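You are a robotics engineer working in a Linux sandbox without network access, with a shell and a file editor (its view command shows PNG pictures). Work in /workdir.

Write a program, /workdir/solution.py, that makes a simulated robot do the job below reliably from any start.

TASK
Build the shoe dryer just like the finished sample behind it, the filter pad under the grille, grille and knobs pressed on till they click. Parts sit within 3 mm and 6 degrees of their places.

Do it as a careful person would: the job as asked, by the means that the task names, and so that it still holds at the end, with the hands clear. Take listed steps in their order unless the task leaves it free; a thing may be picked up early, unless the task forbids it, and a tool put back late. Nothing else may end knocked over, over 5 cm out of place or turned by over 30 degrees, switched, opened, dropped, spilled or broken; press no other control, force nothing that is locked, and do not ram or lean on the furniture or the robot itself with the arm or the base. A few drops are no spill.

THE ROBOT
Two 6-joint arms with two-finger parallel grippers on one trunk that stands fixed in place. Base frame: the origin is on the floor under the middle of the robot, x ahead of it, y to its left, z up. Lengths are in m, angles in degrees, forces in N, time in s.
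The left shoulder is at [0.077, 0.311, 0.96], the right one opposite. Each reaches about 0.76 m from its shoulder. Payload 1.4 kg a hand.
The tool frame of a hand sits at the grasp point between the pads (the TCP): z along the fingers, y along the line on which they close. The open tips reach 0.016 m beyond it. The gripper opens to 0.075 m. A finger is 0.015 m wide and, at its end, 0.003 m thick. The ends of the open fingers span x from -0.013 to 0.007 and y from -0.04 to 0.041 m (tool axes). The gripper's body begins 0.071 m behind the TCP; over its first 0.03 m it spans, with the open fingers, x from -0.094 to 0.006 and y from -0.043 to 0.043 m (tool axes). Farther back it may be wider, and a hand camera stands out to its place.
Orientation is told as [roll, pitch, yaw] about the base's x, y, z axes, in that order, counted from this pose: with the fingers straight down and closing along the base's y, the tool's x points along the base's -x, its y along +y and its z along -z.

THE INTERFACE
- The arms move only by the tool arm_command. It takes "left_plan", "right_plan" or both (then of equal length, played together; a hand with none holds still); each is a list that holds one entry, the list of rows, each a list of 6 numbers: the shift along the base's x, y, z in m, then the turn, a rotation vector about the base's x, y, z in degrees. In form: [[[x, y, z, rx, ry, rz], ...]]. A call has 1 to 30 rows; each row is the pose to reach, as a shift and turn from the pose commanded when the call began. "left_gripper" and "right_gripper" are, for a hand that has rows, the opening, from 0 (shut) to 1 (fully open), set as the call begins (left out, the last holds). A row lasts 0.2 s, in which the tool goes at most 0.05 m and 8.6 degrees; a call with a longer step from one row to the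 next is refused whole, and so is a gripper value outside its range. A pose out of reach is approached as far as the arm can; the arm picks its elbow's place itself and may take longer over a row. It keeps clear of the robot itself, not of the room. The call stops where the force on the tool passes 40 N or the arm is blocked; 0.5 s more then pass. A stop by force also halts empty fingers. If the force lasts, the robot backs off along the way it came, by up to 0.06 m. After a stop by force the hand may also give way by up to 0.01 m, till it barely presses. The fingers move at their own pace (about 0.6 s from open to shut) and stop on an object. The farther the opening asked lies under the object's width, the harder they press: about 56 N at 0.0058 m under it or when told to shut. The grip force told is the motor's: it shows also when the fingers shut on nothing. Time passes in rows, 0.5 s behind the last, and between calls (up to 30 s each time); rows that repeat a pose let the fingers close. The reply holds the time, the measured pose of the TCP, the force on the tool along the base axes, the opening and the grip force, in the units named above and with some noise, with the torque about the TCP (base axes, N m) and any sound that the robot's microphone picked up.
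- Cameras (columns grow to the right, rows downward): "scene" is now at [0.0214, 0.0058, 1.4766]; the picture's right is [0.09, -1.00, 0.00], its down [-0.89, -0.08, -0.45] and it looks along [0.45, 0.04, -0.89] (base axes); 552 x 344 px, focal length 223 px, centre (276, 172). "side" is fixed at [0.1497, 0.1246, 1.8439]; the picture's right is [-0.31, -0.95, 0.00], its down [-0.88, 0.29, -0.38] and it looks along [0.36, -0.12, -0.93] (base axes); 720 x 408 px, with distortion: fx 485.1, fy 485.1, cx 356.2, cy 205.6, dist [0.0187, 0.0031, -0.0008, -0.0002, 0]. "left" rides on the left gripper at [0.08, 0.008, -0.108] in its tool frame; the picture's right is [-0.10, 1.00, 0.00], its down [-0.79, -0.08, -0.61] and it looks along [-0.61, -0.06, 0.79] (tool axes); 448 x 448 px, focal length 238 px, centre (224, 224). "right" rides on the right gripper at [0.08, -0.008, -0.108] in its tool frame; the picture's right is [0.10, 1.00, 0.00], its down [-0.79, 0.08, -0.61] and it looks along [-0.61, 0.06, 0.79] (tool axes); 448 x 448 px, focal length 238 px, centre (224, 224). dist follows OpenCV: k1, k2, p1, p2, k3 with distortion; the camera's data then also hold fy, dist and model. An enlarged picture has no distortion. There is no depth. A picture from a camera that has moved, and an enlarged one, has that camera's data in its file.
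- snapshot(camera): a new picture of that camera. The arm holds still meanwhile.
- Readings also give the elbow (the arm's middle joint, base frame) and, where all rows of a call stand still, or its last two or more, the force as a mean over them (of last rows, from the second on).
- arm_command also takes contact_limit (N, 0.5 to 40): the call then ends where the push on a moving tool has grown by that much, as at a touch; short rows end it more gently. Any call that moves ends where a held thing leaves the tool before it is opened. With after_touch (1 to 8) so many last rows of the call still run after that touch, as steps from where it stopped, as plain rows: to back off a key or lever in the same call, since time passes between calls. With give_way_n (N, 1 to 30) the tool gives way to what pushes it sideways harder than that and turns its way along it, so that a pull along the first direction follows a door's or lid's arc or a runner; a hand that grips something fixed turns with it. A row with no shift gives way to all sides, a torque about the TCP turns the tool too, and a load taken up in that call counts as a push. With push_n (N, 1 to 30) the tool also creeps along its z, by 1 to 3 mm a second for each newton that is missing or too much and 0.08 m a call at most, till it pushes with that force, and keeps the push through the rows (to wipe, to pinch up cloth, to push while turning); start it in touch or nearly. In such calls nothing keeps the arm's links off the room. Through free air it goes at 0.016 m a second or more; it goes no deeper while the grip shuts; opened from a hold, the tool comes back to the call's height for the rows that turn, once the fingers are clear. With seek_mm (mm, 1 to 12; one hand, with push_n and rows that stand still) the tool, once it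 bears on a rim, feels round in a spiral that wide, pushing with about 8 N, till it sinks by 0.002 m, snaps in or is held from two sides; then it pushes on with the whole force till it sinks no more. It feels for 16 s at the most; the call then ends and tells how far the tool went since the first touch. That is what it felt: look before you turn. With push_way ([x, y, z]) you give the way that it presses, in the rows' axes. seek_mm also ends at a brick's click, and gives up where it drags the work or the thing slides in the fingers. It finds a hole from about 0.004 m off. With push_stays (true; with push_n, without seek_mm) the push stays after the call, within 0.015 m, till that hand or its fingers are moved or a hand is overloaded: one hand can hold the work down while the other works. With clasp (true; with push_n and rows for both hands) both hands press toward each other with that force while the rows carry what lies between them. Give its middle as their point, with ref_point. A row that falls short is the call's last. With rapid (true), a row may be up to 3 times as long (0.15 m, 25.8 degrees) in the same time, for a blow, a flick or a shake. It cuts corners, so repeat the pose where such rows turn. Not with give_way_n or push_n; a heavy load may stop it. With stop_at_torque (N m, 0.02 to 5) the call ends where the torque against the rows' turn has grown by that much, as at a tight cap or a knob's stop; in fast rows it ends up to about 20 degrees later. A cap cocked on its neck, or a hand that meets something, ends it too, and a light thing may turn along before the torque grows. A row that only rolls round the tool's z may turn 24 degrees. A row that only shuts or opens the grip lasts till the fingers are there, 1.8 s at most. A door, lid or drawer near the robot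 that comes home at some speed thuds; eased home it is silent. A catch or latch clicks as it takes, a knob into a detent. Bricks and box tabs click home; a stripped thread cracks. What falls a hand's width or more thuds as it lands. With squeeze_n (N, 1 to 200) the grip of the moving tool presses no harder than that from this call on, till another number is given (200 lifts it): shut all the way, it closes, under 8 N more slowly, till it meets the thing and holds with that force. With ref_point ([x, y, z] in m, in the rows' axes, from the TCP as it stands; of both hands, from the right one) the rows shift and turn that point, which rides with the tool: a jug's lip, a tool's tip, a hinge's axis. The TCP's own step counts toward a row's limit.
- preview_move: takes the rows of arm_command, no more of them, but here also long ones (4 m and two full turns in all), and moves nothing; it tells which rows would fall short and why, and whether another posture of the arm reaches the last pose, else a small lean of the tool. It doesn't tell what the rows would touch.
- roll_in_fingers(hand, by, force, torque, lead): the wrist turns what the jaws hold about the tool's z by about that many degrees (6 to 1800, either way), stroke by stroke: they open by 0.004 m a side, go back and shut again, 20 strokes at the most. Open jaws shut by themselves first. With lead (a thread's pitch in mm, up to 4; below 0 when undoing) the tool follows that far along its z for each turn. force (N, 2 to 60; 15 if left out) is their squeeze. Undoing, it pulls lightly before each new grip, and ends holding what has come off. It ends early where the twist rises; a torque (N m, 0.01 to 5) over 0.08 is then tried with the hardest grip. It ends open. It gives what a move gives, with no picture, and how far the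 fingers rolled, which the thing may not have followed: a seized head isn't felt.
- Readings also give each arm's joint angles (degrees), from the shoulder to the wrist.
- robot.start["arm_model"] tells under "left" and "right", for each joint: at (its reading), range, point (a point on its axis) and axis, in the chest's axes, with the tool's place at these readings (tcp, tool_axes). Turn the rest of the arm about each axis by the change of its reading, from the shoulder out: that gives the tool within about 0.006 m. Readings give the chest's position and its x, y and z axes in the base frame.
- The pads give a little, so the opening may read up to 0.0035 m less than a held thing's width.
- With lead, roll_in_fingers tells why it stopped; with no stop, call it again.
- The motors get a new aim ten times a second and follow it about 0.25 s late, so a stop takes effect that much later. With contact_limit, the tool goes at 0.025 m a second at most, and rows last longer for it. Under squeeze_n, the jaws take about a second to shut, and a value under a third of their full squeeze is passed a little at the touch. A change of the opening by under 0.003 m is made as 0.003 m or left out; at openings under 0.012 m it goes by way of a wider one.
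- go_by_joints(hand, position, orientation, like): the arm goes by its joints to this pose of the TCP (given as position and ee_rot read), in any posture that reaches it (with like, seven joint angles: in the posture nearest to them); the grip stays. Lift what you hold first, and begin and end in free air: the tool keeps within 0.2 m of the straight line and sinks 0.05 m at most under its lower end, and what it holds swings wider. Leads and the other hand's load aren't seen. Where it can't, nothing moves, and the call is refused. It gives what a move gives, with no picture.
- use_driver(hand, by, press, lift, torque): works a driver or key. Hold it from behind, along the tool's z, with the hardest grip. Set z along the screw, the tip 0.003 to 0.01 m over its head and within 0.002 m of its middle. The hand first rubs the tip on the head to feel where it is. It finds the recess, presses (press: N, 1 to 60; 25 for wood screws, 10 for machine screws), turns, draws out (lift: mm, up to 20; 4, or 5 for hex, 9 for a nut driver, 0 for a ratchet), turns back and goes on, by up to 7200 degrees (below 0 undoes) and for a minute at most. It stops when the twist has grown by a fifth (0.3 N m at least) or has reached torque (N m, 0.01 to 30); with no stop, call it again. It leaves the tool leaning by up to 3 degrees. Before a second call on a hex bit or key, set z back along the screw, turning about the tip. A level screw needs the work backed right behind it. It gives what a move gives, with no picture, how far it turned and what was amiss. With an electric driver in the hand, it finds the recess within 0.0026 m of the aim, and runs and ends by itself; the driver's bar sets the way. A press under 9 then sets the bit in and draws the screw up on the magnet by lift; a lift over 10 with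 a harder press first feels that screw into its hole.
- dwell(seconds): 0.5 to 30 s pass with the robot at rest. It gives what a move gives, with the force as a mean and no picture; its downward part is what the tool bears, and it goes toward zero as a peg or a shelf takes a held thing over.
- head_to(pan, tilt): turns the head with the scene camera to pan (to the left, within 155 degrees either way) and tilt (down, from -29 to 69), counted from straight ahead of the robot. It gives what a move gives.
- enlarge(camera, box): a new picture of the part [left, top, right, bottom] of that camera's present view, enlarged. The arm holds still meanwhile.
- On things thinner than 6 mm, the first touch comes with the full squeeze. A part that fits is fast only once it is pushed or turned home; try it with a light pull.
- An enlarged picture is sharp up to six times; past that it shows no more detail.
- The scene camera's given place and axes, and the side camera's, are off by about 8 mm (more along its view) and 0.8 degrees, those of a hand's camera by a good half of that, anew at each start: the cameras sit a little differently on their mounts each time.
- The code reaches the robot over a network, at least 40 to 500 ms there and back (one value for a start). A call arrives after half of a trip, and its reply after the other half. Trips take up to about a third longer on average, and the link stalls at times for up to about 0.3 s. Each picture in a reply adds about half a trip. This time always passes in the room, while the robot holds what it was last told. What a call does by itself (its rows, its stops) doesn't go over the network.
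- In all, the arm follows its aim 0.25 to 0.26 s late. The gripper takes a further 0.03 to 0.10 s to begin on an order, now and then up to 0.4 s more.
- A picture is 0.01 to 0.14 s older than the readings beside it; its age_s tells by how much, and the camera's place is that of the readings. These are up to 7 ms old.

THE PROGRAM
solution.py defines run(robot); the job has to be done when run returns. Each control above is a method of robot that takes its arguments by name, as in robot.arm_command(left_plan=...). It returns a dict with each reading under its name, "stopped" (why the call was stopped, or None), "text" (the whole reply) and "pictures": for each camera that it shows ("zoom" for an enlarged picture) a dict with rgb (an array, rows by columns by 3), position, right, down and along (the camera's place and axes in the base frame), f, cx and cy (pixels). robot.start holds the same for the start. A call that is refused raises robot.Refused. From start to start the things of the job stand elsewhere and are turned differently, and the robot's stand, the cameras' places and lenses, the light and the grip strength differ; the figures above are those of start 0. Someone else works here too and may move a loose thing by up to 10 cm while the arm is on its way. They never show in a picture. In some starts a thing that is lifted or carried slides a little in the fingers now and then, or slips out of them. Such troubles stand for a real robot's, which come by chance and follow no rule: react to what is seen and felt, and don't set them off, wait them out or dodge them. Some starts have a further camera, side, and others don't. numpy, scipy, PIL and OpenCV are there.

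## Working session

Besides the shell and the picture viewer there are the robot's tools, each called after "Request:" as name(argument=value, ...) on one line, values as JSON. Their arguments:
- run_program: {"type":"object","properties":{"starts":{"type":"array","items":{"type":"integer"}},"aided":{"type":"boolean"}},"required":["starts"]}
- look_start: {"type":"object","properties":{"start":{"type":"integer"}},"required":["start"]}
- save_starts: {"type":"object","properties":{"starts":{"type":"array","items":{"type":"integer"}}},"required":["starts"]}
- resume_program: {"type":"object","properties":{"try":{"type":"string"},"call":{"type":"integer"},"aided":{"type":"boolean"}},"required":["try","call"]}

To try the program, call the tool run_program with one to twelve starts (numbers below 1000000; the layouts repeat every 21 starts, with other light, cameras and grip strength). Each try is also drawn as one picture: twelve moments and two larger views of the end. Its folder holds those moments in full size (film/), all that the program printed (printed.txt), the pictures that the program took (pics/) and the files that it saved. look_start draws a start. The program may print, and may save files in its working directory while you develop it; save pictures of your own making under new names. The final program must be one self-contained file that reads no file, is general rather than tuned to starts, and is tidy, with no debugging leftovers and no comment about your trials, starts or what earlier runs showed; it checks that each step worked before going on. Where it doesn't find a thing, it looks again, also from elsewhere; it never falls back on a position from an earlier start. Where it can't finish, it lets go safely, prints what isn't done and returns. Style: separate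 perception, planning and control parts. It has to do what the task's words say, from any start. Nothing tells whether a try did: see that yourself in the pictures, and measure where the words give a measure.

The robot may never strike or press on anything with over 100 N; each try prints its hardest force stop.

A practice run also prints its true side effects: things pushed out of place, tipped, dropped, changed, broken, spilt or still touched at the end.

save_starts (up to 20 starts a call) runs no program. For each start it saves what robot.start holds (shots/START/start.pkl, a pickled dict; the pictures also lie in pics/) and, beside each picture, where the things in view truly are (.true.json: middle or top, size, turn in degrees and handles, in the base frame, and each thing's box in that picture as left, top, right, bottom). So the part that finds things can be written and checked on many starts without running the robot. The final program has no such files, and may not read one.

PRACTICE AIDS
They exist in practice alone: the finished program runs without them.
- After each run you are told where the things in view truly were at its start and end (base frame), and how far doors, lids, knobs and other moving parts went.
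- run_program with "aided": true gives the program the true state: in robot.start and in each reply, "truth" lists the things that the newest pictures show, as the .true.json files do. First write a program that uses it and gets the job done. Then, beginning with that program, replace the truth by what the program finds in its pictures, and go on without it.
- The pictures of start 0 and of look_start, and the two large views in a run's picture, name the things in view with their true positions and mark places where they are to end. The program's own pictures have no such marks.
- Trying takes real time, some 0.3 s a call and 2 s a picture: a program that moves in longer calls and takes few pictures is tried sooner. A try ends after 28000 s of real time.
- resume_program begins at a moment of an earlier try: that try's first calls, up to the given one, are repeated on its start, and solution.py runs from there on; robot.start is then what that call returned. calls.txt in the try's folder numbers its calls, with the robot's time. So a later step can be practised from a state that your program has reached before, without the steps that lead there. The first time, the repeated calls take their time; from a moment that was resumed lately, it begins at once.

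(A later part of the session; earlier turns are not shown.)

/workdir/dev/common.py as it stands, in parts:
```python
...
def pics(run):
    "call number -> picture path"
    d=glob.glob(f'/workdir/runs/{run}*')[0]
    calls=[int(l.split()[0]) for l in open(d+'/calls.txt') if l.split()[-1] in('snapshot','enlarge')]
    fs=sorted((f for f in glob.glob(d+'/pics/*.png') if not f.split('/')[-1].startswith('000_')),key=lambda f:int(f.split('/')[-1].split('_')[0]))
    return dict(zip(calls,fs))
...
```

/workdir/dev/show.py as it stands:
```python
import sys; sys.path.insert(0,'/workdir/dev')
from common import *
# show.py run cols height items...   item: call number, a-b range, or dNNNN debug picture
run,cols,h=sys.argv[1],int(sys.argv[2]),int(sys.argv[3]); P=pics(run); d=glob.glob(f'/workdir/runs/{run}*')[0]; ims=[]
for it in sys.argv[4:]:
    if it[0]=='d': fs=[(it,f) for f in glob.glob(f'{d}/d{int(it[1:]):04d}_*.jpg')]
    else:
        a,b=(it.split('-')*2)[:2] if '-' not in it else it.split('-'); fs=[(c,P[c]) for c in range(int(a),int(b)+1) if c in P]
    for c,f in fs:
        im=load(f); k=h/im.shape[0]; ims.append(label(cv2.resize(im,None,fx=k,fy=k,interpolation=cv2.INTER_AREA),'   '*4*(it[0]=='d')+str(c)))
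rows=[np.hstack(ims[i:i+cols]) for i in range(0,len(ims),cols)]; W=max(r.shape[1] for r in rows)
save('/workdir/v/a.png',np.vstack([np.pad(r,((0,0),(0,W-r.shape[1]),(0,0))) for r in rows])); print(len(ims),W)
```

Request:
run_program(starts=[1,14,3], aided=true)

```text
start 1: the program ran to its end; ended at 1290 s after 699 calls; force stops 0; side effects: none; picture: runs/020_start1/film.png
truly, at the start (base frame, m): long duct middle [0.731, -0.032, 0.807], turned 176.0 degrees; long duct middle [0.5, -0.426, 0.807], turned 123.0 degrees; short duct middle [0.516, 0.075, 0.787], turned 144.0 degrees; short duct middle [0.575, -0.4, 0.787], turned -18.0 degrees; shoe nozzle middle [0.4, -0.144, 0.763], turned 53.0 degrees; shoe nozzle middle [0.628, 0.01, 0.763], turned 89.0 degrees; mitten nozzle middle [0.532, 0.223, 0.769], turned 91.0 degrees; mitten nozzle middle [0.512, -0.517, 0.769], turned 162.0 degrees; filter pad middle [0.499, -0.353, 0.749], turned -103.0 degrees; cedar block middle [0.441, -0.204, 0.762], turned -100.0 degrees; filter grille middle [0.424, -0.032, 0.746], turned -158.0 degrees; heat knob middle [0.47, 0.166, 0.749], turned -86.0 degrees; timer knob middle [0.428, -0.33, 0.749], turned 34.0 degrees; dryer base middle [0.57, -0.17, 0.771], turned -90.0 degrees; folded football shirt middle [0.525, 0.707, 0.791], turned -90.0 degrees; folded football shirt middle [0.52, 0.708, 0.771], turned -89.0 degrees
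truly, at the end (base frame, m): long duct middle [0.6, -0.139, 0.837], turned -90.0 degrees; long duct middle [0.6, -0.077, 0.837], turned 90.0 degrees; short duct middle [0.6, -0.201, 0.817], turned 90.0 degrees; short duct middle [0.6, -0.263, 0.817], turned -90.0 degrees; shoe nozzle middle [0.59, -0.077, 0.913], turned -90.0 degrees; shoe nozzle middle [0.59, -0.139, 0.913], turned -90.0 degrees; mitten nozzle middle [0.601, -0.263, 0.879], turned 90.0 degrees; mitten nozzle middle [0.601, -0.2, 0.879], turned -90.0 degrees; filter pad middle [0.538, -0.1, 0.779], turned 90.0 degrees; cedar block middle [0.538, -0.17, 0.792], turned -90.0 degrees; filter grille middle [0.538, -0.1, 0.796], turned -91.0 degrees; heat knob middle [0.538, -0.218, 0.8], turned 140.0 degrees; timer knob middle [0.538, -0.268, 0.8], turned -56.0 degrees
[699] end t=1287 real=1127
[699] The shoe dryer is built.

start 14: the program ran to its end; ended at 1378 s after 901 calls; force stops 0; side effects: none; picture: runs/020_start14/film.png
truly, at the start (base frame, m): long duct middle [0.534, 0.258, 0.807], turned 27.0 degrees; long duct middle [0.492, -0.115, 0.807], turned -114.0 degrees; short duct middle [0.756, 0.151, 0.787], turned -85.0 degrees; short duct middle [0.47, -0.047, 0.787], turned 48.0 degrees; shoe nozzle middle [0.783, -0.239, 0.763], turned -56.0 degrees; shoe nozzle middle [0.563, 0.149, 0.763], turned -175.0 degrees; mitten nozzle middle [0.578, 0.38, 0.769], turned 163.0 degrees; mitten nozzle middle [0.693, -0.255, 0.769], turned -91.0 degrees; filter pad middle [0.47, -0.193, 0.749], turned 143.0 degrees; cedar block middle [0.544, -0.346, 0.762], turned 106.0 degrees; filter grille middle [0.461, 0.044, 0.746], turned -21.0 degrees; heat knob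 middle [0.519, 0.329, 0.749], turned 29.0 degrees; timer knob middle [0.533, -0.419, 0.749], turned -145.0 degrees; dryer base middle [0.62, -0.02, 0.771], turned -90.0 degrees
truly, at the end (base frame, m): long duct middle [0.665, 0.034, 0.805], turned -103.0 degrees; long duct middle [0.65, 0.073, 0.837], turned -90.0 degrees; short duct middle [0.65, -0.113, 0.817], turned -90.0 degrees; short duct middle [0.65, -0.051, 0.817], turned 90.0 degrees; shoe nozzle middle [0.783, -0.239, 0.763], turned -56.0 degrees; shoe nozzle middle [0.64, 0.073, 0.913], turned -91.0 degrees; mitten nozzle middle [0.651, -0.051, 0.879], turned 91.0 degrees; mitten nozzle middle [0.65, -0.112, 0.879], turned -90.0 degrees; filter pad middle [0.588, 0.05, 0.779], turned 90.0 degrees; cedar block middle [0.588, -0.02, 0.792], turned 89.0 degrees; filter grille middle [0.588, 0.05, 0.796], turned 90.0 degrees; heat knob middle [0.588, -0.068, 0.8], turned 14.0 degrees; timer knob middle [0.588, -0.118, 0.8], turned -99.0 degrees
[468] Setback: the left arm was stopped (stopped in row 13 (left hand): the arm was blocked; the commanded pose is now the measured one).
[469] Setback: the left arm was stopped (stopped in row 2 (left hand): the arm was blocked (hand on something outside); the commanded pose is now the measured one).
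[522] Setback: the short duct isn't in the fingers as planned.
[850] Setback: the right arm was stopped (stopped in row 4 (right hand): the arm was blocked (hand on something outside); the commanded pose is now the measured one).
[859] Setback: the long duct isn't seen in its seat.
[901] end t=1377 real=1235
[901] Not done: long duct, shoe nozzle.

start 3: the program ran to its end; ended at 511 s after 207 calls; force stops 1, the hardest at 59 N; side effects: none; picture: runs/020_start3/film.png
truly, at the start (base frame, m): long duct middle [0.352, 0.632, 0.807], turned -75.0 degrees; long duct middle [0.431, 0.295, 0.807], turned 52.0 degrees; short duct middle [0.307, 0.584, 0.787], turned -113.0 degrees; short duct middle [0.579, 0.231, 0.787], turned -157.0 degrees; shoe nozzle middle [0.603, 0.516, 0.763], turned -144.0 degrees; shoe nozzle middle [0.189, 0.635, 0.763], turned -51.0 degrees; mitten nozzle middle [0.528, 0.506, 0.769], turned 113.0 degrees; mitten nozzle middle [0.655, 0.237, 0.769], turned -39.0 degrees; filter pad middle [0.485, 0.238, 0.749], turned 161.0 degrees; cedar block middle [0.75, 0.187, 0.762], turned -84.0 degrees; filter grille middle [0.33, 0.353, 0.746], turned -175.0 degrees; heat knob middle [0.129, 0.666, 0.749], turned -23.0 degrees; timer knob middle [0.555, 0.044, 0.749], turned 83.0 degrees; dryer base middle [0.417, 0.46, 0.771], turned -45.0 degrees
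truly, at the end (base frame, m): long duct middle [0.353, 0.632, 0.807], turned -70.0 degrees; long duct middle [0.431, 0.295, 0.807], turned 52.0 degrees; short duct middle [0.463, 0.159, 0.787], turned -30.0 degrees; short duct middle [0.579, 0.231, 0.787], turned -157.0 degrees; shoe nozzle middle [0.603, 0.516, 0.763], turned -144.0 degrees; shoe nozzle middle [0.189, 0.635, 0.763], turned -51.0 degrees; mitten nozzle middle [0.528, 0.506, 0.769], turned 113.0 degrees; mitten nozzle middle [0.655, 0.237, 0.769], turned -39.0 degrees; filter pad middle [0.35, 0.499, 0.779], turned -48.0 degrees; cedar block middle [0.75, 0.187, 0.762], turned -84.0 degrees; filter grille middle [0.35, 0.499, 0.796], turned 132.0 degrees; heat knob middle [0.256, 0.701, 0.749], turned 135.0 degrees; timer knob middle [0.555, 0.044, 0.749], turned 83.0 degrees
[110] Setback: the left arm was stopped (stopped in row 5 (left hand): the held thing left the tool; the commanded pose is now the measured one).
[127] Setback: the left arm was stopped (stopped in row 23 (left hand): the held thing left the tool; the commanded pose is now the measured one).
[161] Setback: the heat knob isn't where it was.
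[181] Setback: the heat knob can't be lined up with its seat.
[183] Setback: the left arm was stopped (stopped in row 12 (left hand): the force on the tool passed its limit at 59 N (the readings are from after the stop); the commanded pose is now the measured one).
[187] Setback: the left arm was stopped (stopped in row 6 (left hand): the arm was blocked; the commanded pose is now the measured one).
[192] Setback: the left arm was stopped (stopped in row 5 (left hand): the arm was blocked (forearm on something outside); the commanded pose is now the measured one).
[197] Setback: the left arm was stopped (stopped in row 5 (left hand): the arm was blocked (forearm on something outside); the commanded pose is now the measured one).
[197] end t=481 real=360
[197] Setback: the arms can't get clear.
[207] Not done: heat knob, timer knob, cedar block, short duct, short duct, mitten nozzle, mitten nozzle, long duct, long duct, shoe nozzle, shoe nozzle.
```

```bash
cd /workdir; grep -E "tips|calib|true base" runs/020_start*/log.txt | cut -c10-130; sed -n '/== /,$p' runs/020_start3/log.txt | cut -c1-190
```

```text
start1/log.txt:[14] true base? [569.7 -169.6 790.] [0.3 -0.4 -0. -0. -0. -0.]
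start1/log.txt:[28] tips left (array([-0.9, 1. , 2.8]), array([-0.1, 0.2, 1.2]))
start1/log.txt:[28] calib left 7 res [0.6 0.8 0.2 0.1 0.3 0.3] [-0.5 0.4 -0.3 -2.7 1. 3. 0.5 -0.2 -0. -17. -7.9 2.9 0.3 -
start1/log.txt:[44] tips right (array([-0.8, -1.9, 3.2]), array([-0.2, -0.2, 1.4]))
start1/log.txt:[44] calib right 7 res [0.6 0.5 0.3 0.1 0.1 0.1] [-0.5 -0.4 0.7 2.8 -0.9 -1.8 0.6 -0.2 -0.1 4.7 2.5 -0.5 -
start14/log.txt:[12] true base? [619.4 -20.1 790.] [0.6 0.1 -0. -0. 0. 0.]
start14/log.txt:[27] tips left (array([1.6, -2.2, 3.3]), array([0.3, -0.2, 1.]))
start14/log.txt:[27] calib left 7 res [0.8 0.4 0.5 0.2 0.2 0.1] [0.5 -0.6 -0.4 -3. -0.5 -1. 1.2 -0.5 -0.4 -20. 19.4 -11.3
start14/log.txt:[42] tips right (array([0.3, 0.4, 2.3]), array([0. , 0.2, 1.4]))
start14/log.txt:[42] calib right 7 res [0.5 0.3 0.5 0.2 0.2 0.2] [-0.2 0.1 0.4 2. 2.2 -1.3 -0. -0.5 -0.3 12.6 18.5 -9.4 -
start3/log.txt:[14] true base? [417.2 459.3 790.] [2.8 0.7 0. -0. 0. 0.]
start3/log.txt:[29] tips left (array([0.5, -0.4, 0.8]), array([0.1, -0. , 0.3]))
start3/log.txt:[29] calib left 7 res [0.4 0.4 0.2 0.1 0.1 0.1] [0. -0.1 1.3 -0.2 -0.3 0.1 0.1 0.4 0.2 14.6 0.3 14.5 -0.1 
[31] == filter pad left seat cost 1.4 w 60 tilt 0>0 from [495.3 238.2 749.2] to [354.3 486. 779.2] t=107 real=117
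[35] look 0.88 moved [-3. 0.9 0.8 -0.7 0.2 0.9] e[-3.3 0.8 0.9] t0 tool err 
[38] look 0.93 moved [-0.4 -0.5 -0.3 -0.5 0. -0.1] e[-3.7 0.3 0.5] t0 tool err [-0.5 -0.3 0.2 -0.5 0.1 -0.3]
[41] hold 0.93 [-1.7 0.1 -3.2 0.1 -0.7 0.2] w 0.0596
[46] seat 0.95 [3.3 1.1 35.2 1.5 -2.2 -0.7] dhold [0. 0. 0.2 -2.3] e[0.2 -0.7 1.3] t1
[51] seat 0.94 [0.5 0.2 25.3 -0.1 0.2 0.] dhold [0.2 -0.1 -0.2 0.] e[-0.2 -0.3 1.4] t3
[52] lower 25.3 16:8.9/3N True [0.1 -0.5]
[55] seat 0.94 [0.4 0.1 16.7 0.3 -0.1 0.2] dhold [-0.3 0. 0.3 -0.4] e[-0.3 -0.5 0.7] t3
[60] left 0.93 [1.3 0.3 -1.6 0.4 0.4 0.3] dhold False e[1.6 0.7 -1.6] t0
[65] == filter grille left seat cost 1.8 w 44 tilt 10>10 from [339.8 352.4 749.2] to [354.3 486. 799.2] t=171 real=156
[69] look 0.79 moved [-2.4 -1. 0.7 -0.2 0.3 -0.] e[-2.4 -1. 0.6] t0 tool err 
[72] look 0.79 moved [-0.3 0.3 0.8 -0.1 -0.1 0.] e[-2.7 -0.7 1.4] t0 tool err [-0.5 0.1 0.8 -0.1 -0.4 -0.1]
[75] hold 0.72/0.72 [0.7 -0. -0.6 0. 0.2 0.] w 0.0431
[79] seat 0.77 [2.3 0. 31.3 0.1 0.1 -0.2] dhold [-0.5 -0. 0.4 0.2] e[0.6 0.4 0.2] t0
[85] seat 0.71/0.71 [-0. -0.5 6.2 0.1 -0.3 0.2] dhold [-0. 0. -0.2 -0.2] e[0.2 -0.1 0.1] t0
[88] !! ['heard: snap'] None
[89] lower 6.2 17:4.9/8N 29:6.0/15N 41:7.4/24N 15:5.8/7N True [-0.3 0.6]
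[94] left 0.81 [-0.1 -0.1 0.9 0.1 0.3 0.5] dhold False e[0.2 0.3 0.8] t0
[100] == heat knob left seat cost 1.3 w 28 tilt 0>0 from [136.4 664.7 749.2] to [438.2 403. 800.2] t=237 real=199
[103] look 0.83 moved [1.5 1.3 3.2 0.4 -0.1 -0.8] e[1.1 1.8 3.2] t0 tool err 
[106] look 0.85 moved [-0.5 -0.4 1.4 -0. 0.5 -1.2] e[0.6 1.4 4.7] t0 tool err [-0.5 -1. 1.1 -0.2 0.5 -1.]
[109] hold 0.80 [-1.4 -0.1 -1.1 -0.3 -0.4 -0.] w 0.0266
[110] !! [] stopped in row 5 (left hand): the held thing left the tool; the commanded pose is now the measured one
[110] >> Setback: the left arm was stopped (stopped in row 5 (left hand): the held thing left the tool; the commanded pose is now the measured one).
[117] search: missing 1 found [('heat knob', [159.0, 670.0, 749.0], np.float64(1.0))] still []
[117] == heat knob left seat cost 1.3 w 28 tilt 0>0 from [159.1 669.9 749.2] to [438.2 403. 800.2] t=271 real=219
[120] look 0.85 moved [1.3 1.3 3.4 0.4 0.3 0.3] e[22.6 8.8 -19.6] t1 tool err 
[123] look 0.86 moved [-0.3 -0.3 1.3 0. 0.4 1.2] e[22.4 8.5 -18.3] t1 tool err [0.2 -0.4 1.8 0.1 0.4 1.4]
[126] hold 0.82 [-1.4 -0.1 -1.5 -0.2 -0.1 -0.] w 0.0266
[127] !! ['heard: thud'] stopped in row 23 (left hand): the held thing left the tool; the commanded pose is now the measured one
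[127] >> Setback: the left arm was stopped (stopped in row 23 (left hand): the held thing left the tool; the commanded pose is now the measured one).
[134] search: missing 1 found [('heat knob', [338.0, 590.0, 749.0], np.float64(1.0))] still []
[134] == short duct left table cost 1.0 w 32 tilt -25>-25 from [315.4 574.7 749.2] to [470.5 162.6 749.2] t=310 real=250
[137] look 0.81 moved [0.5 -0.1 2.9 0.1 0.2 9.3] e[2.7 -0.8 2.9] t0 tool err 
[141] look 0.86 moved [-1.2 0.7 -0.6 0.1 0.1 0.1] e[1.6 -0.2 2.4] t0 tool err [-1. 1.3 0.3 0.1 -0.2 -0.]
[144] hold 0.57/0.84 [-1.1 0.1 -1.3 0. -0.3 -0.1] w 0.031
[148] hold 0.70/0.70 [-0. 0.1 -0.1 -0.1 -0.1 -0.1] w 0.031
[158] == heat knob left seat cost 3.2 w 28 tilt 50>50 from [338.4 590.4 749.3] to [438.2 403. 800.2] t=388 real=295
[161] look 0.30 moved [18.5 -4.1 0.3 0. 0. 0.] e[18.5 0.7 -4.6] t90 tool err 
[161] >> Setback: the heat knob isn't where it was.
[168] == heat knob left seat cost 3.7 w 28 tilt 50>50 from [338.4 590.4 749.3] to [438.2 403. 800.2] t=412 real=307
[171] look 0.37 moved [4.4 -0.8 2.6 0. 0.1 0.1] e[4.5 4.1 -2.4] t90 tool err 
[174] look 0.31 moved [-0.2 1.2 0.4 0. 0. -0.1] e[-0.1 6.1 -4.6] t90 tool err [1.1 2.1 -0.2 -0.3 -0.1 0.]
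[177] hold 0.25/0.52 [-9.6 -1.5 5.1 0. -40.3 -0.] w 0.0264
[181] seat 0.55/0.80 [-6.1 -1.5 52.7 19.3 -34.1 0.] dhold [13.5 1.4 -2. -39.2] e[-0.4 -0.3 -1.3] t51
[181] >> Setback: the heat knob can't be lined up with its seat.
[183] !! [] stopped in row 12 (left hand): the force on the tool passed its limit at 59 N (the readings are from after the stop); the commanded pose is now the measured one
[183] >> Setback: the left arm was stopped (stopped in row 12 (left hand): the force on the tool passed its limit at 59 N (the readings are from after the stop); the commanded pose is now th
[186] hold 0.93 [-1.4 -0. -1.4 0.2 -0.9 0.1] w 0.0264
[187] !! [] stopped in row 6 (left hand): the arm was blocked; the commanded pose is now the measured one
[187] >> Setback: the left arm was stopped (stopped in row 6 (left hand): the arm was blocked; the commanded pose is now the measured one).
[190] hold 0.71/0.71 [-1.2 -0.2 0.8 0. 0.1 0.] w 0.0264
[192] !! [] stopped in row 5 (left hand): the arm was blocked (forearm on something outside); the commanded pose is now the measured one
[192] >> Setback: the left arm was stopped (stopped in row 5 (left hand): the arm was blocked (forearm on something outside); the commanded pose is now the measured one).
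[195] hold 0.62/0.65 [-0.1 -0.1 0.2 0. -0.1 0.] w 0.0264
[197] !! [] stopped in row 5 (left hand): the arm was blocked (forearm on something outside); the commanded pose is now the measured one
[197] >> Setback: the left arm was stopped (stopped in row 5 (left hand): the arm was blocked (forearm on something outside); the commanded pose is now the measured one).
[197] >> end t=481 real=360
[197] >> Setback: the arms can't get clear.
[201] hold 0.70/0.80 [0.4 0.5 0.7 -0. -1.5 0.] w 0.0264
[207] >> Not done: heat knob, timer knob, cedar block, short duct, short duct, mitten nozzle, mitten nozzle, long duct, long duct, shoe nozzle, shoe nozzle.
```

View /workdir/runs/020_start3/film.png

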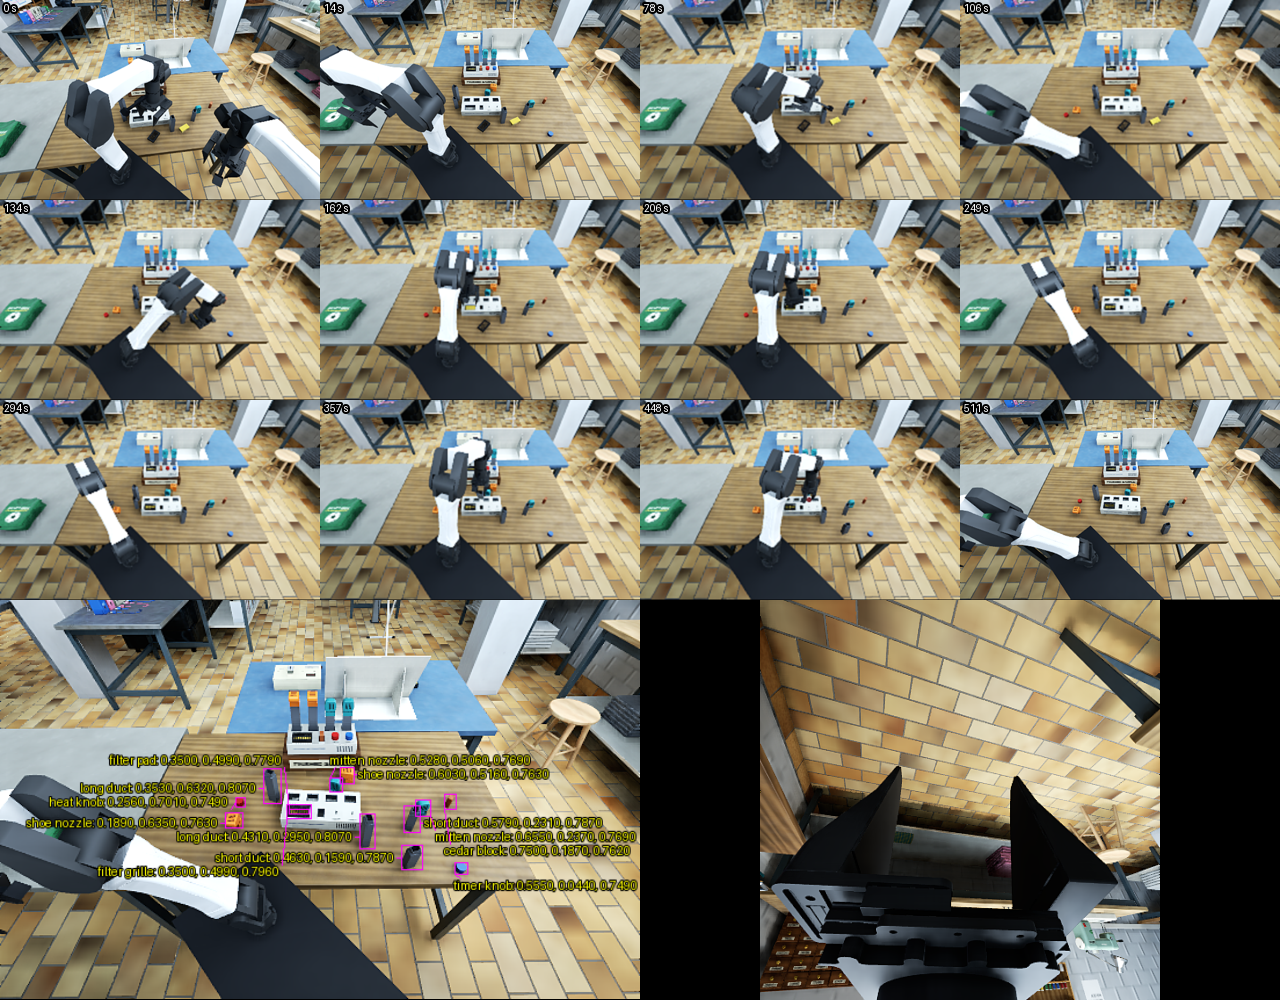

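```bash
cd /workdir; sed -i "s#d=glob.glob(f'/workdir/runs/{run}\*')\[0\]#d=(glob.glob(f'/workdir/runs/{run}')+glob.glob(f'/workdir/runs/{run}*'))[0]#" dev/show.py; grep -n "def pics" -A8 dev/common.py; python3 dev/show.py 020_start3 5 300 d109 d126 d161 d171 d174 d177 d181 d186 d190 d195; sed -n '182,198p' runs/020_start3/calls.txt | cut -c1-250; ls runs/020_start3 | head -80 | tr '\n' ' '; ls runs/020_start3/film
```

```text
21:def pics(run):
22-    "call number -> picture path"
23-    d=glob.glob(f'/workdir/runs/{run}*')[0]
24-    calls=[int(l.split()[0]) for l in open(d+'/calls.txt') if l.split()[-1] in('snapshot','enlarge')]
25-    fs=sorted((f for f in glob.glob(d+'/pics/*.png') if not f.split('/')[-1].startswith('000_')),key=lambda f:int(f.split('/')[-1].split('_')[0]))
26-    return dict(zip(calls,fs))
27-def load(f): return cv2.imread(f)[...,::-1].copy()
28-def label(im,t): im=np.ascontiguousarray(im); cv2.putText(im,str(t),(4,16),0,.55,(255,255,0),2); return im
10 1981
182 448.0 s arm_command
183 451.4 s arm_command
184 453.3 s arm_command
185 456.0 s arm_command
186 456.4 s enlarge
187 458.9 s arm_command
188 460.9 s arm_command
189 463.5 s arm_command
190 464.1 s enlarge
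191 467.6 s arm_command
192 470.1 s arm_command
193 472.0 s arm_command
194 474.8 s arm_command
195 475.2 s enlarge
196 478.8 s arm_command
197 481.3 s arm_command
198 483.3 s arm_command
calls.txt d0014_search.jpg d0029_tips.jpg d0035_look.jpg d0038_look.jpg d0041_hold.jpg d0046_seat.jpg d0051_seat.jpg d0055_seat.jpg d0060_seat.jpg d0069_look.jpg d0072_look.jpg d0075_hold.jpg d0079_seat.jpg d0085_seat.jpg d0094_seat.jpg d0103_look.jpg d0106_look.jpg d0109_hold.jpg d0117_search.jpg d0120_look.jpg d0123_look.jpg d0126_hold.jpg d0134_search.jpg d0137_look.jpg d0141_look.jpg d0144_hold.jpg d0148_hold.jpg d0161_look.jpg d0171_look.jpg d0174_look.jpg d0177_hold.jpg d0181_seat.jpg d0186_hold.jpg d0190_hold.jpg d0195_hold.jpg d0201_hold.jpg film film.png log.txt pics printed.txt r0035.pkl r0038.pkl r0041.pkl r0046.pkl r0051.pkl r0055.pkl r0060.pkl r0069.pkl r0072.pkl r0075.pkl r0079.pkl r0085.pkl r0094.pkl r0103.pkl r0106.pkl r0109.pkl r0120.pkl r0123.pkl r0126.pkl r0137.pkl r0141.pkl r0144.pkl r0148.pkl r0161.pkl r0171.pkl r0174.pkl r0177.pkl r0181.pkl r0186.pkl r0190.pkl r0195.pkl r0201.pkl s0014.pkl s0117.pkl s0134.pkl solution.py 00_0s.png
01_14s.png
02_78s.png
03_106s.png
04_134s.png
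05_162s.png
06_206s.png
07_249s.png
08_294s.png
09_357s.png
10_448s.png
11_511s.png
```

View /workdir/v/a.png

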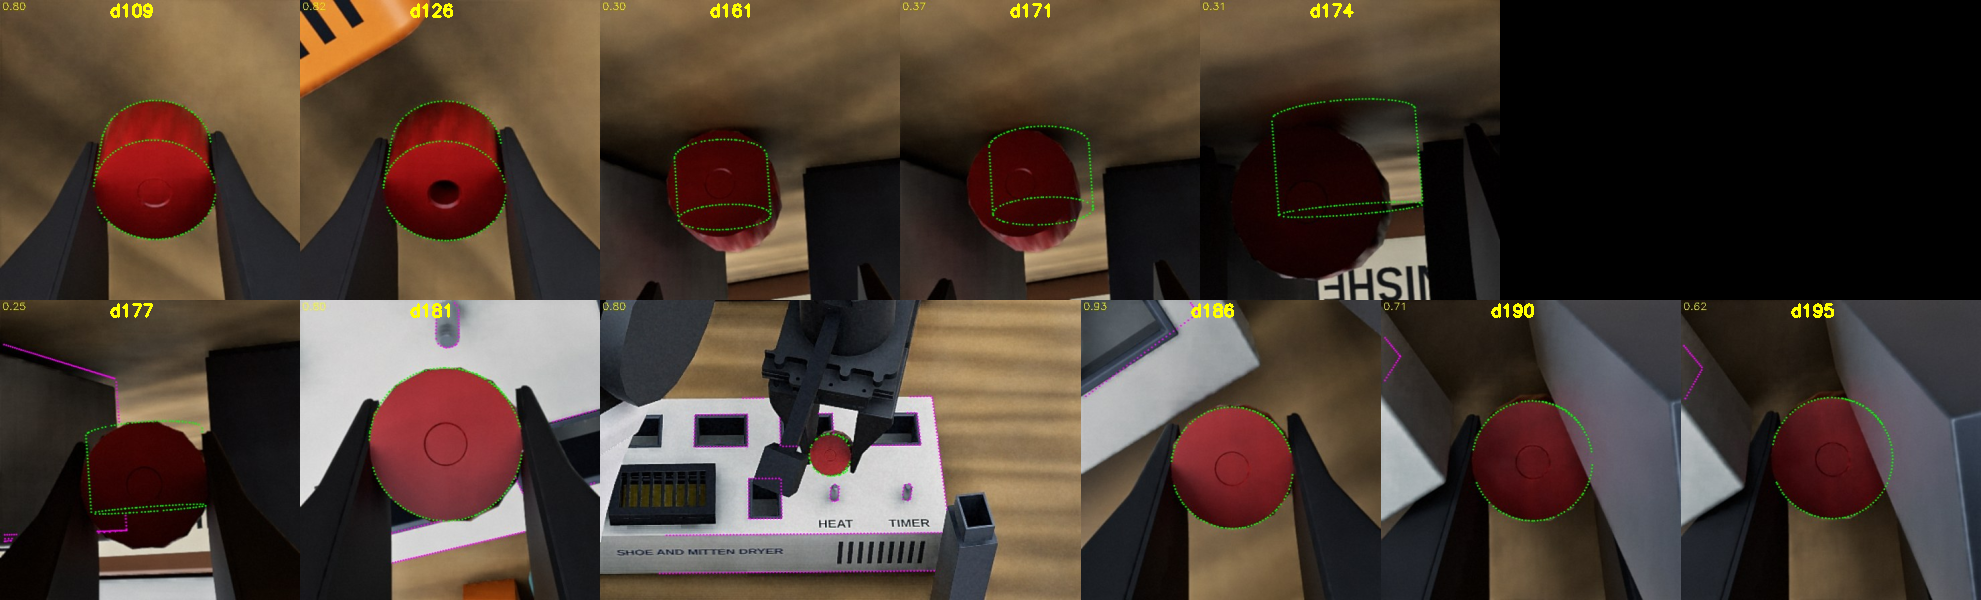

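```bash
cd /workdir; awk -F'[][]' '($2>=455 && $2<=545) || $2>=790' runs/020_start14/log.txt | cut -c1-200; grep "== " runs/020_start14/log.txt | cut -c1-60 | tr '\n' ';'
```

```text
[458] look 0.79 moved [10.1 -3. 0.2 -0.1 0.4 -0.3] e[12. -0.5 -1.3] t0 tool err [2.8 -1.7 -33.2 1.1 4.1 -0.5]
[465] look 0.20 moved [-1.5 -0.2 -0. -0.1 -0.1 -0.2] e[10.4 -0.6 -1.3] t0 tool err [15. -4.5 19.1 -0.6 -1.9 -0.1]
[468] !! [] stopped in row 13 (left hand): the arm was blocked; the commanded pose is now the measured one
[468] >> Setback: the left arm was stopped (stopped in row 13 (left hand): the arm was blocked; the commanded pose is now the measured one).
[469] !! [] stopped in row 2 (left hand): the arm was blocked (hand on something outside); the commanded pose is now the measured one
[469] >> Setback: the left arm was stopped (stopped in row 2 (left hand): the arm was blocked (hand on something outside); the commanded pose is now the measured one).
[473] == short duct left table skewed cost 2.9 w 37 tilt 66>67 from [757. 181.2 727.4] to [698.5 305.2 728.8] t=735 real=577
[477] look 0.82 moved [1. -0.3 -0.1 0.1 -0.1 -11.7] e[1.7 1.7 -1.4] t0 tool err 
[482] look 0.80 moved [1.2 -0.2 -0.7 0.1 -0.2 4.8] e[2.7 1.4 -2.2] t0 tool err [0.3 -0.6 -1.6 0.1 -0.2 4.8]
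[485] hold 0.81/0.81 [0.2 0.3 0.4 -0.1 -0.3 -0.3] w 0.0371
[487] hold 0.81 [-0. -0. 0.1 0.3 0. 0.1] w 0.0371
[495] == long duct left table cost 1.0 w 24 tilt 20>20 from [533. 281.6 728.8] to [498.5 302.6 728.8] t=780 real=614
[498] look 0.98 moved [-2.6 3.1 0.8 0.2 0.5 0.4] e[-1.7 3.4 0.8] t0 tool err 
[501] look 0.90 moved [0.6 -0.4 -0.6 -0.1 0.2 -0.] e[-0.9 3.1 0.2] t0 tool err [0.6 0.7 -0.3 -0.2 0.3 -0.3]
[504] hold 0.90 [-0. 0.2 -0.9 0. -0.1 -0.] w 0.0232
[506] hold 0.89 [0. -0. 0. -0. -0. -0.1] w 0.0232
[514] == short duct left table cost 4.2 w 26 tilt 45>45 from [702.9 303.2 728.8] to [462.6 -17.9 728.8] t=816 real=642
[517] look 0.97 moved [0.2 0.9 -0.7 0.2 0.4 -0.1] e[1. 2.6 -0.7] t0 tool err 
[520] look 0.92 moved [2.2 0.9 0.2 0. 0.3 0.3] e[3.5 3.5 -0.5] t0 tool err [2.7 0.6 0.4 0.1 0.2 0.4]
[522] >> Setback: the short duct isn't in the fingers as planned.
[527] == short duct left table cost 4.6 w 32 tilt 44>45 from [704. 303. 728.2] to [462.6 -17.9 728.8] t=842 real=658
[530] look 0.98 moved [0.1 1.9 -0.1 -0. -0.1 0.2] e[1.1 2.5 -0.7] t0 tool err 
[535] look 0.84 moved [2.5 0.5 -0.1 0.1 0. 0.3] e[3.7 2.9 -0.8] t0 tool err [2.3 0.4 0.6 -0. 0.1 0.5]
[538] hold 0.90 [1.3 0.2 -0.2 -0.1 0.4 -0.] w 0.0311
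[540] hold 0.86 [0. 0. 0.1 -0.1 -0.1 -0.1] w 0.0311
[796] == long duct right seat cost 1.9 w 32 tilt 55>55 from [467. 63.6 728.8] to [652.1 35.6 758.8] t=1228 real=1045
[800] look 0.92 moved [-1.3 0.4 0.1 -0.2 0.6 -1.6] e[-0.2 1.8 0.1] t0 tool err 
[803] look 0.79 moved [0.7 0.2 -0.1 -0.6 -0.1 -1.9] e[0.5 2.8 -0.] t0 tool err [1.1 2. -0.5 -0.4 -0.3 -1.8]
[806] hold 0.79 [0.7 0.3 -1.6 0.4 0. -0.3] w 0.0313
[810] seat 0.69/0.69 [-1. 2.5 49.8 0. 0.1 -0.1] dhold [-0.3 -0.1 0.1 0.2] e[1.4 0.5 -0.2] t1
[815] seat 0.66/0.66 [-0.4 -0.5 24.4 -0.1 0.5 -0.3] dhold [0.1 -0. -0.1 0.1] e[1.4 -0.4 0.4] t1
[817] lower 24.4 33:24.4/4N 30:24.4/3N True [0. 0.2]
[820] seat 0.48/0.72 [1.2 -0.2 13.3 -0.2 -0.6 -0.2] dhold [-10.5 0.1 -7.4 -0.7] e[1.7 0. 13.3] t1
[824] seat 0.64/0.64 [-2.2 -1.6 28. -0.5 0.8 -0.3] dhold [0.1 -0. -0. 0.] e[0.9 0. -0.] t1
[828] seat 0.62/0.62 [0.7 -0.6 23.5 -0.2 0.1 0.1] dhold [-0.2 0. 0.1 0.2] e[1. -0.4 0.5] t1
[832] seat 0.62/0.62 [1. -1.1 22.5 -0.2 -0. 0.2] dhold [-0.8 0.1 0.5 -0.3] e[2.2 0.2 0.5] t1
[841] seat 0.61/0.62 [-0.2 -1.1 23.1 -0.1 0.3 0.1] dhold [-0.2 0. 0.1 0.2] e[2.3 0. 1.1] t1
[850] !! [] stopped in row 4 (right hand): the arm was blocked (hand on something outside); the commanded pose is now the measured one
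[850] >> Setback: the right arm was stopped (stopped in row 4 (right hand): the arm was blocked (hand on something outside); the commanded pose is now the measured one).
[851] lower 23.1 30:6.3/8N 42:7.1/9N 54:7.5/10N 66:8.2/10N 78:9.3/11N 90:11.4/11N 102:13.9/11N 114:16.7/12N 15:10.7/0N True [7.7 1.]
[854] seat 0.23/0.41 None dhold None None
[859] left 0.24/0.25 None dhold None None
[859] >> Setback: the long duct isn't seen in its seat.
[864] search: missing 1 found [('long duct', [596.0, 79.0, 791.0], np.float64(-0.0))] still []
[864] == shoe nozzle left seat cost 1.7 w 34 tilt 55>55 from [552.2 162. 728.7] to [651.3 97.6 878.8] t=1312 real=1174
[867] look 0.83 moved [-1.4 -0.2 0.8 -0.1 0.3 -0.1] e[-0.9 -0. 0.5] t0 tool err 
[870] look 0.74 moved [0.4 0.8 -0.6 0.3 0.3 1.3] e[-0.6 0.6 -0.] t0 tool err [1.4 0.6 -0.2 0.5 0.4 1.5]
[873] hold 0.81 [-1.6 0.1 1.5 -0.4 -1. -0.3] w 0.0331
[877] seat 0.83 [-3.2 -1.5 52.8 -0.3 0. 0.8] dhold [0.1 0.2 -0.3 0.7] e[2.5 0.6 0.7] t1
[884] seat 0.84 [0.3 -0.1 18.1 0.3 0.9 -0.2] dhold [-0.2 0. 0.5 0.5] e[2.3 0.3 -0.] t0
[886] lower 18.1 37:18.0/1N 34:17.9/0N True [3. -0.4]
[889] seat 0.84 [2. -0.3 0.8 -0.6 -0.8 -0.3] dhold [-0.1 0. 0.2 0.2] e[2.4 -0.8 -0.3] t1
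[894] left 0.89 [1.4 -0.2 0.3 -0.5 0.9 -0.6] dhold False e[0.5 -1.4 0.3] t0
[901] >> end t=1377 real=1235
[901] >> Not done: long duct, shoe nozzle.
[43] == filter pad right seat cost 2.1 w 60 tilt 45>45 from ;[118] == filter grille left seat cost 3.6 w 72 tilt 35>35 fr;[152] == heat knob left seat cost 2.1 w 28 tilt 45>45 from [;[203] == timer knob right seat cost 1.6 w 28 tilt 25>25 from;[236] == cedar block right seat cost 1.3 w 16 tilt 35>35 fro;[354] == short duct right seat cost 1.4 w 32 tilt 45>45 from;[429] == long duct right table cost 1.0 w 32 tilt 15>15 from;[447] == short duct left table cost 5.1 w 26 tilt 65>65 from;[473] == short duct left table skewed cost 2.9 w 37 tilt 66>;[495] == long duct left table cost 1.0 w 24 tilt 20>20 from ;[514] == short duct left table cost 4.2 w 26 tilt 45>45 from;[527] == short duct left table cost 4.6 w 32 tilt 44>45 from;[548] == short duct right seat cost 1.3 w 32 tilt 40>40 from;[580] == mitten nozzle left table cost 2.5 w 22 tilt 20>20 f;[600] == mitten nozzle right seat cost 1.5 w 42 tilt 50>50 f;[647] == mitten nozzle right seat cost 1.9 w 42 tilt 40>40 f;[745] == long duct left seat cost 1.8 w 32 tilt 55>55 from [;[777] == long duct left table cost 3.0 w 24 tilt 20>20 from ;[796] == long duct right seat cost 1.9 w 32 tilt 55>55 from ;[864] == shoe nozzle left seat cost 1.7 w 34 tilt 55>55 from;
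```

View /workdir/runs/020_start14/film.png

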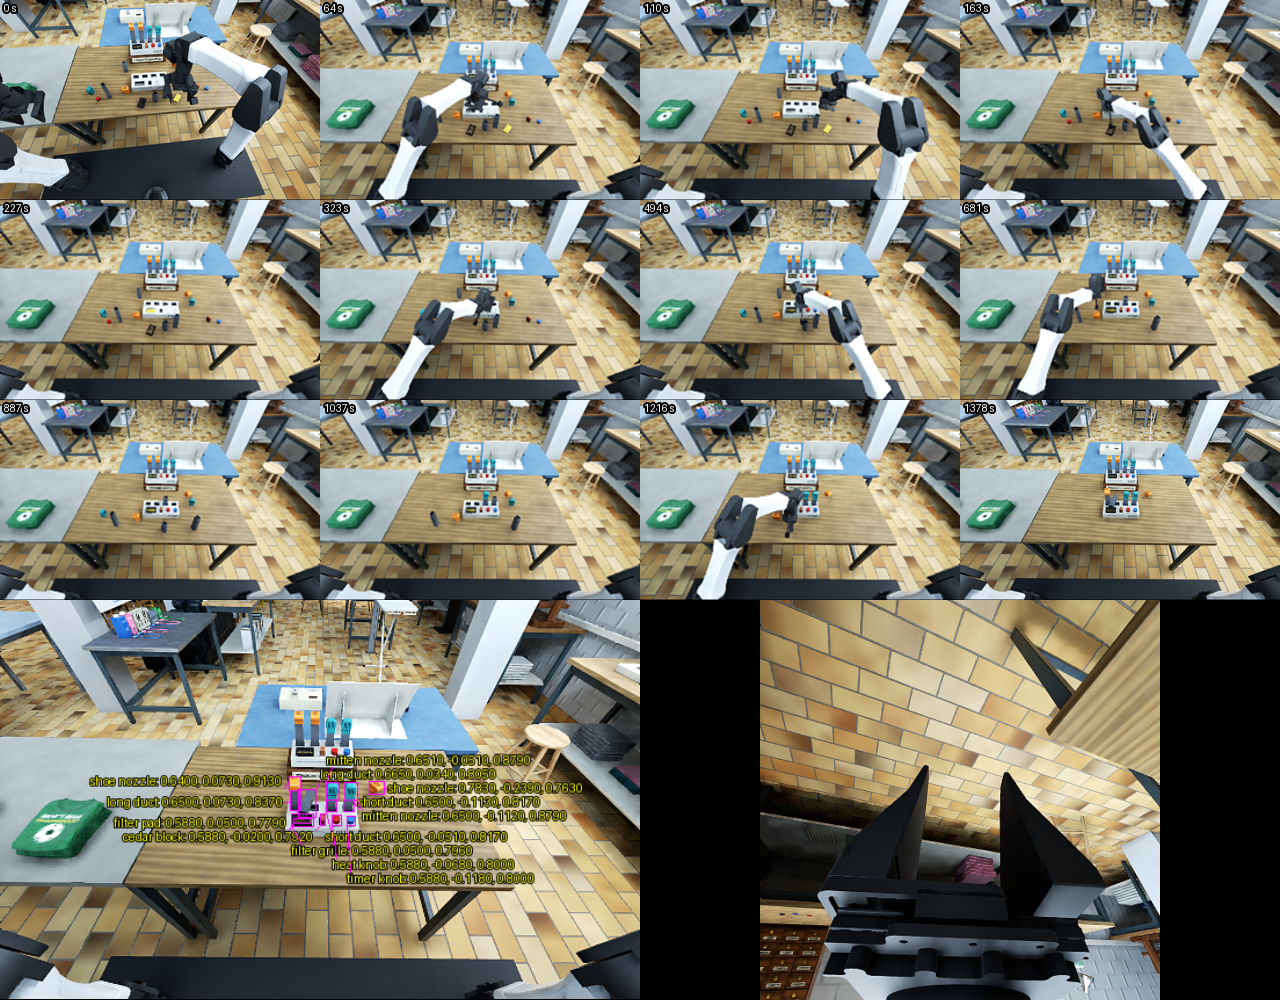

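```bash
cd /workdir; awk -F'[][]' '($2>=445 && $2<=458) || ($2>=118 && $2<=150)' runs/020_start14/log.txt | cut -c1-200;  python3 dev/show.py 020_start14 3 280 d815 d820 d824 d841 d854 d859 d451 d458 d465 d520
```

```text
[118] == filter grille left seat cost 3.6 w 72 tilt 35>35 from [463.4 66. 728.7] to [589.7 73.8 778.8] t=228 real=177
[122] look 0.92 moved [-2.9 -1.3 1.4 -0.3 0.3 0.5] e[-2. -1.4 1.3] t0 tool err 
[126] look 0.93 moved [0.3 0.1 -0.5 0. 0.1 -0.1] e[-1.7 -1.2 0.8] t0 tool err [0. -0. -15.1 0.1 0.3 -0.1]
[130] hold 0.80 [-2.1 0.3 1.1 -0.1 -0.1 -0.4] w 0.0709
[134] seat 0.90 [-4.6 -2.2 34.3 0.2 -0.1 -0.2] dhold [0.2 -0.1 -0.1 -0.3] e[0.7 -0.2 0.2] t0
[139] seat 0.86 [-0.1 0.3 6.8 -0. -0.1 -0.1] dhold [0.1 0. -0.1 -0.1] e[0.2 0.3 0.7] t0
[143] !! ['heard: snap'] None
[144] lower 6.8 20:5.3/4N 32:5.7/8N 44:6.5/13N 56:7.4/16N 17:6.0/2N True [0.1 -0.8]
[149] left 0.93 [0.1 -0. 0.6 0. 0. -0.2] dhold False e[0.4 -0. 0.5] t0
[447] == short duct left table cost 5.1 w 26 tilt 65>65 from [756.3 177.7 728.8] to [462.6 -17.9 728.8] t=671 real=539
[451] look 0.85 moved [0.8 2.1 -1.5 0.1 0.7 1.4] e[1.7 2.6 -1.5] t0 tool err 
[458] look 0.79 moved [10.1 -3. 0.2 -0.1 0.4 -0.3] e[12. -0.5 -1.3] t0 tool err [2.8 -1.7 -33.2 1.1 4.1 -0.5]
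10 2187
```

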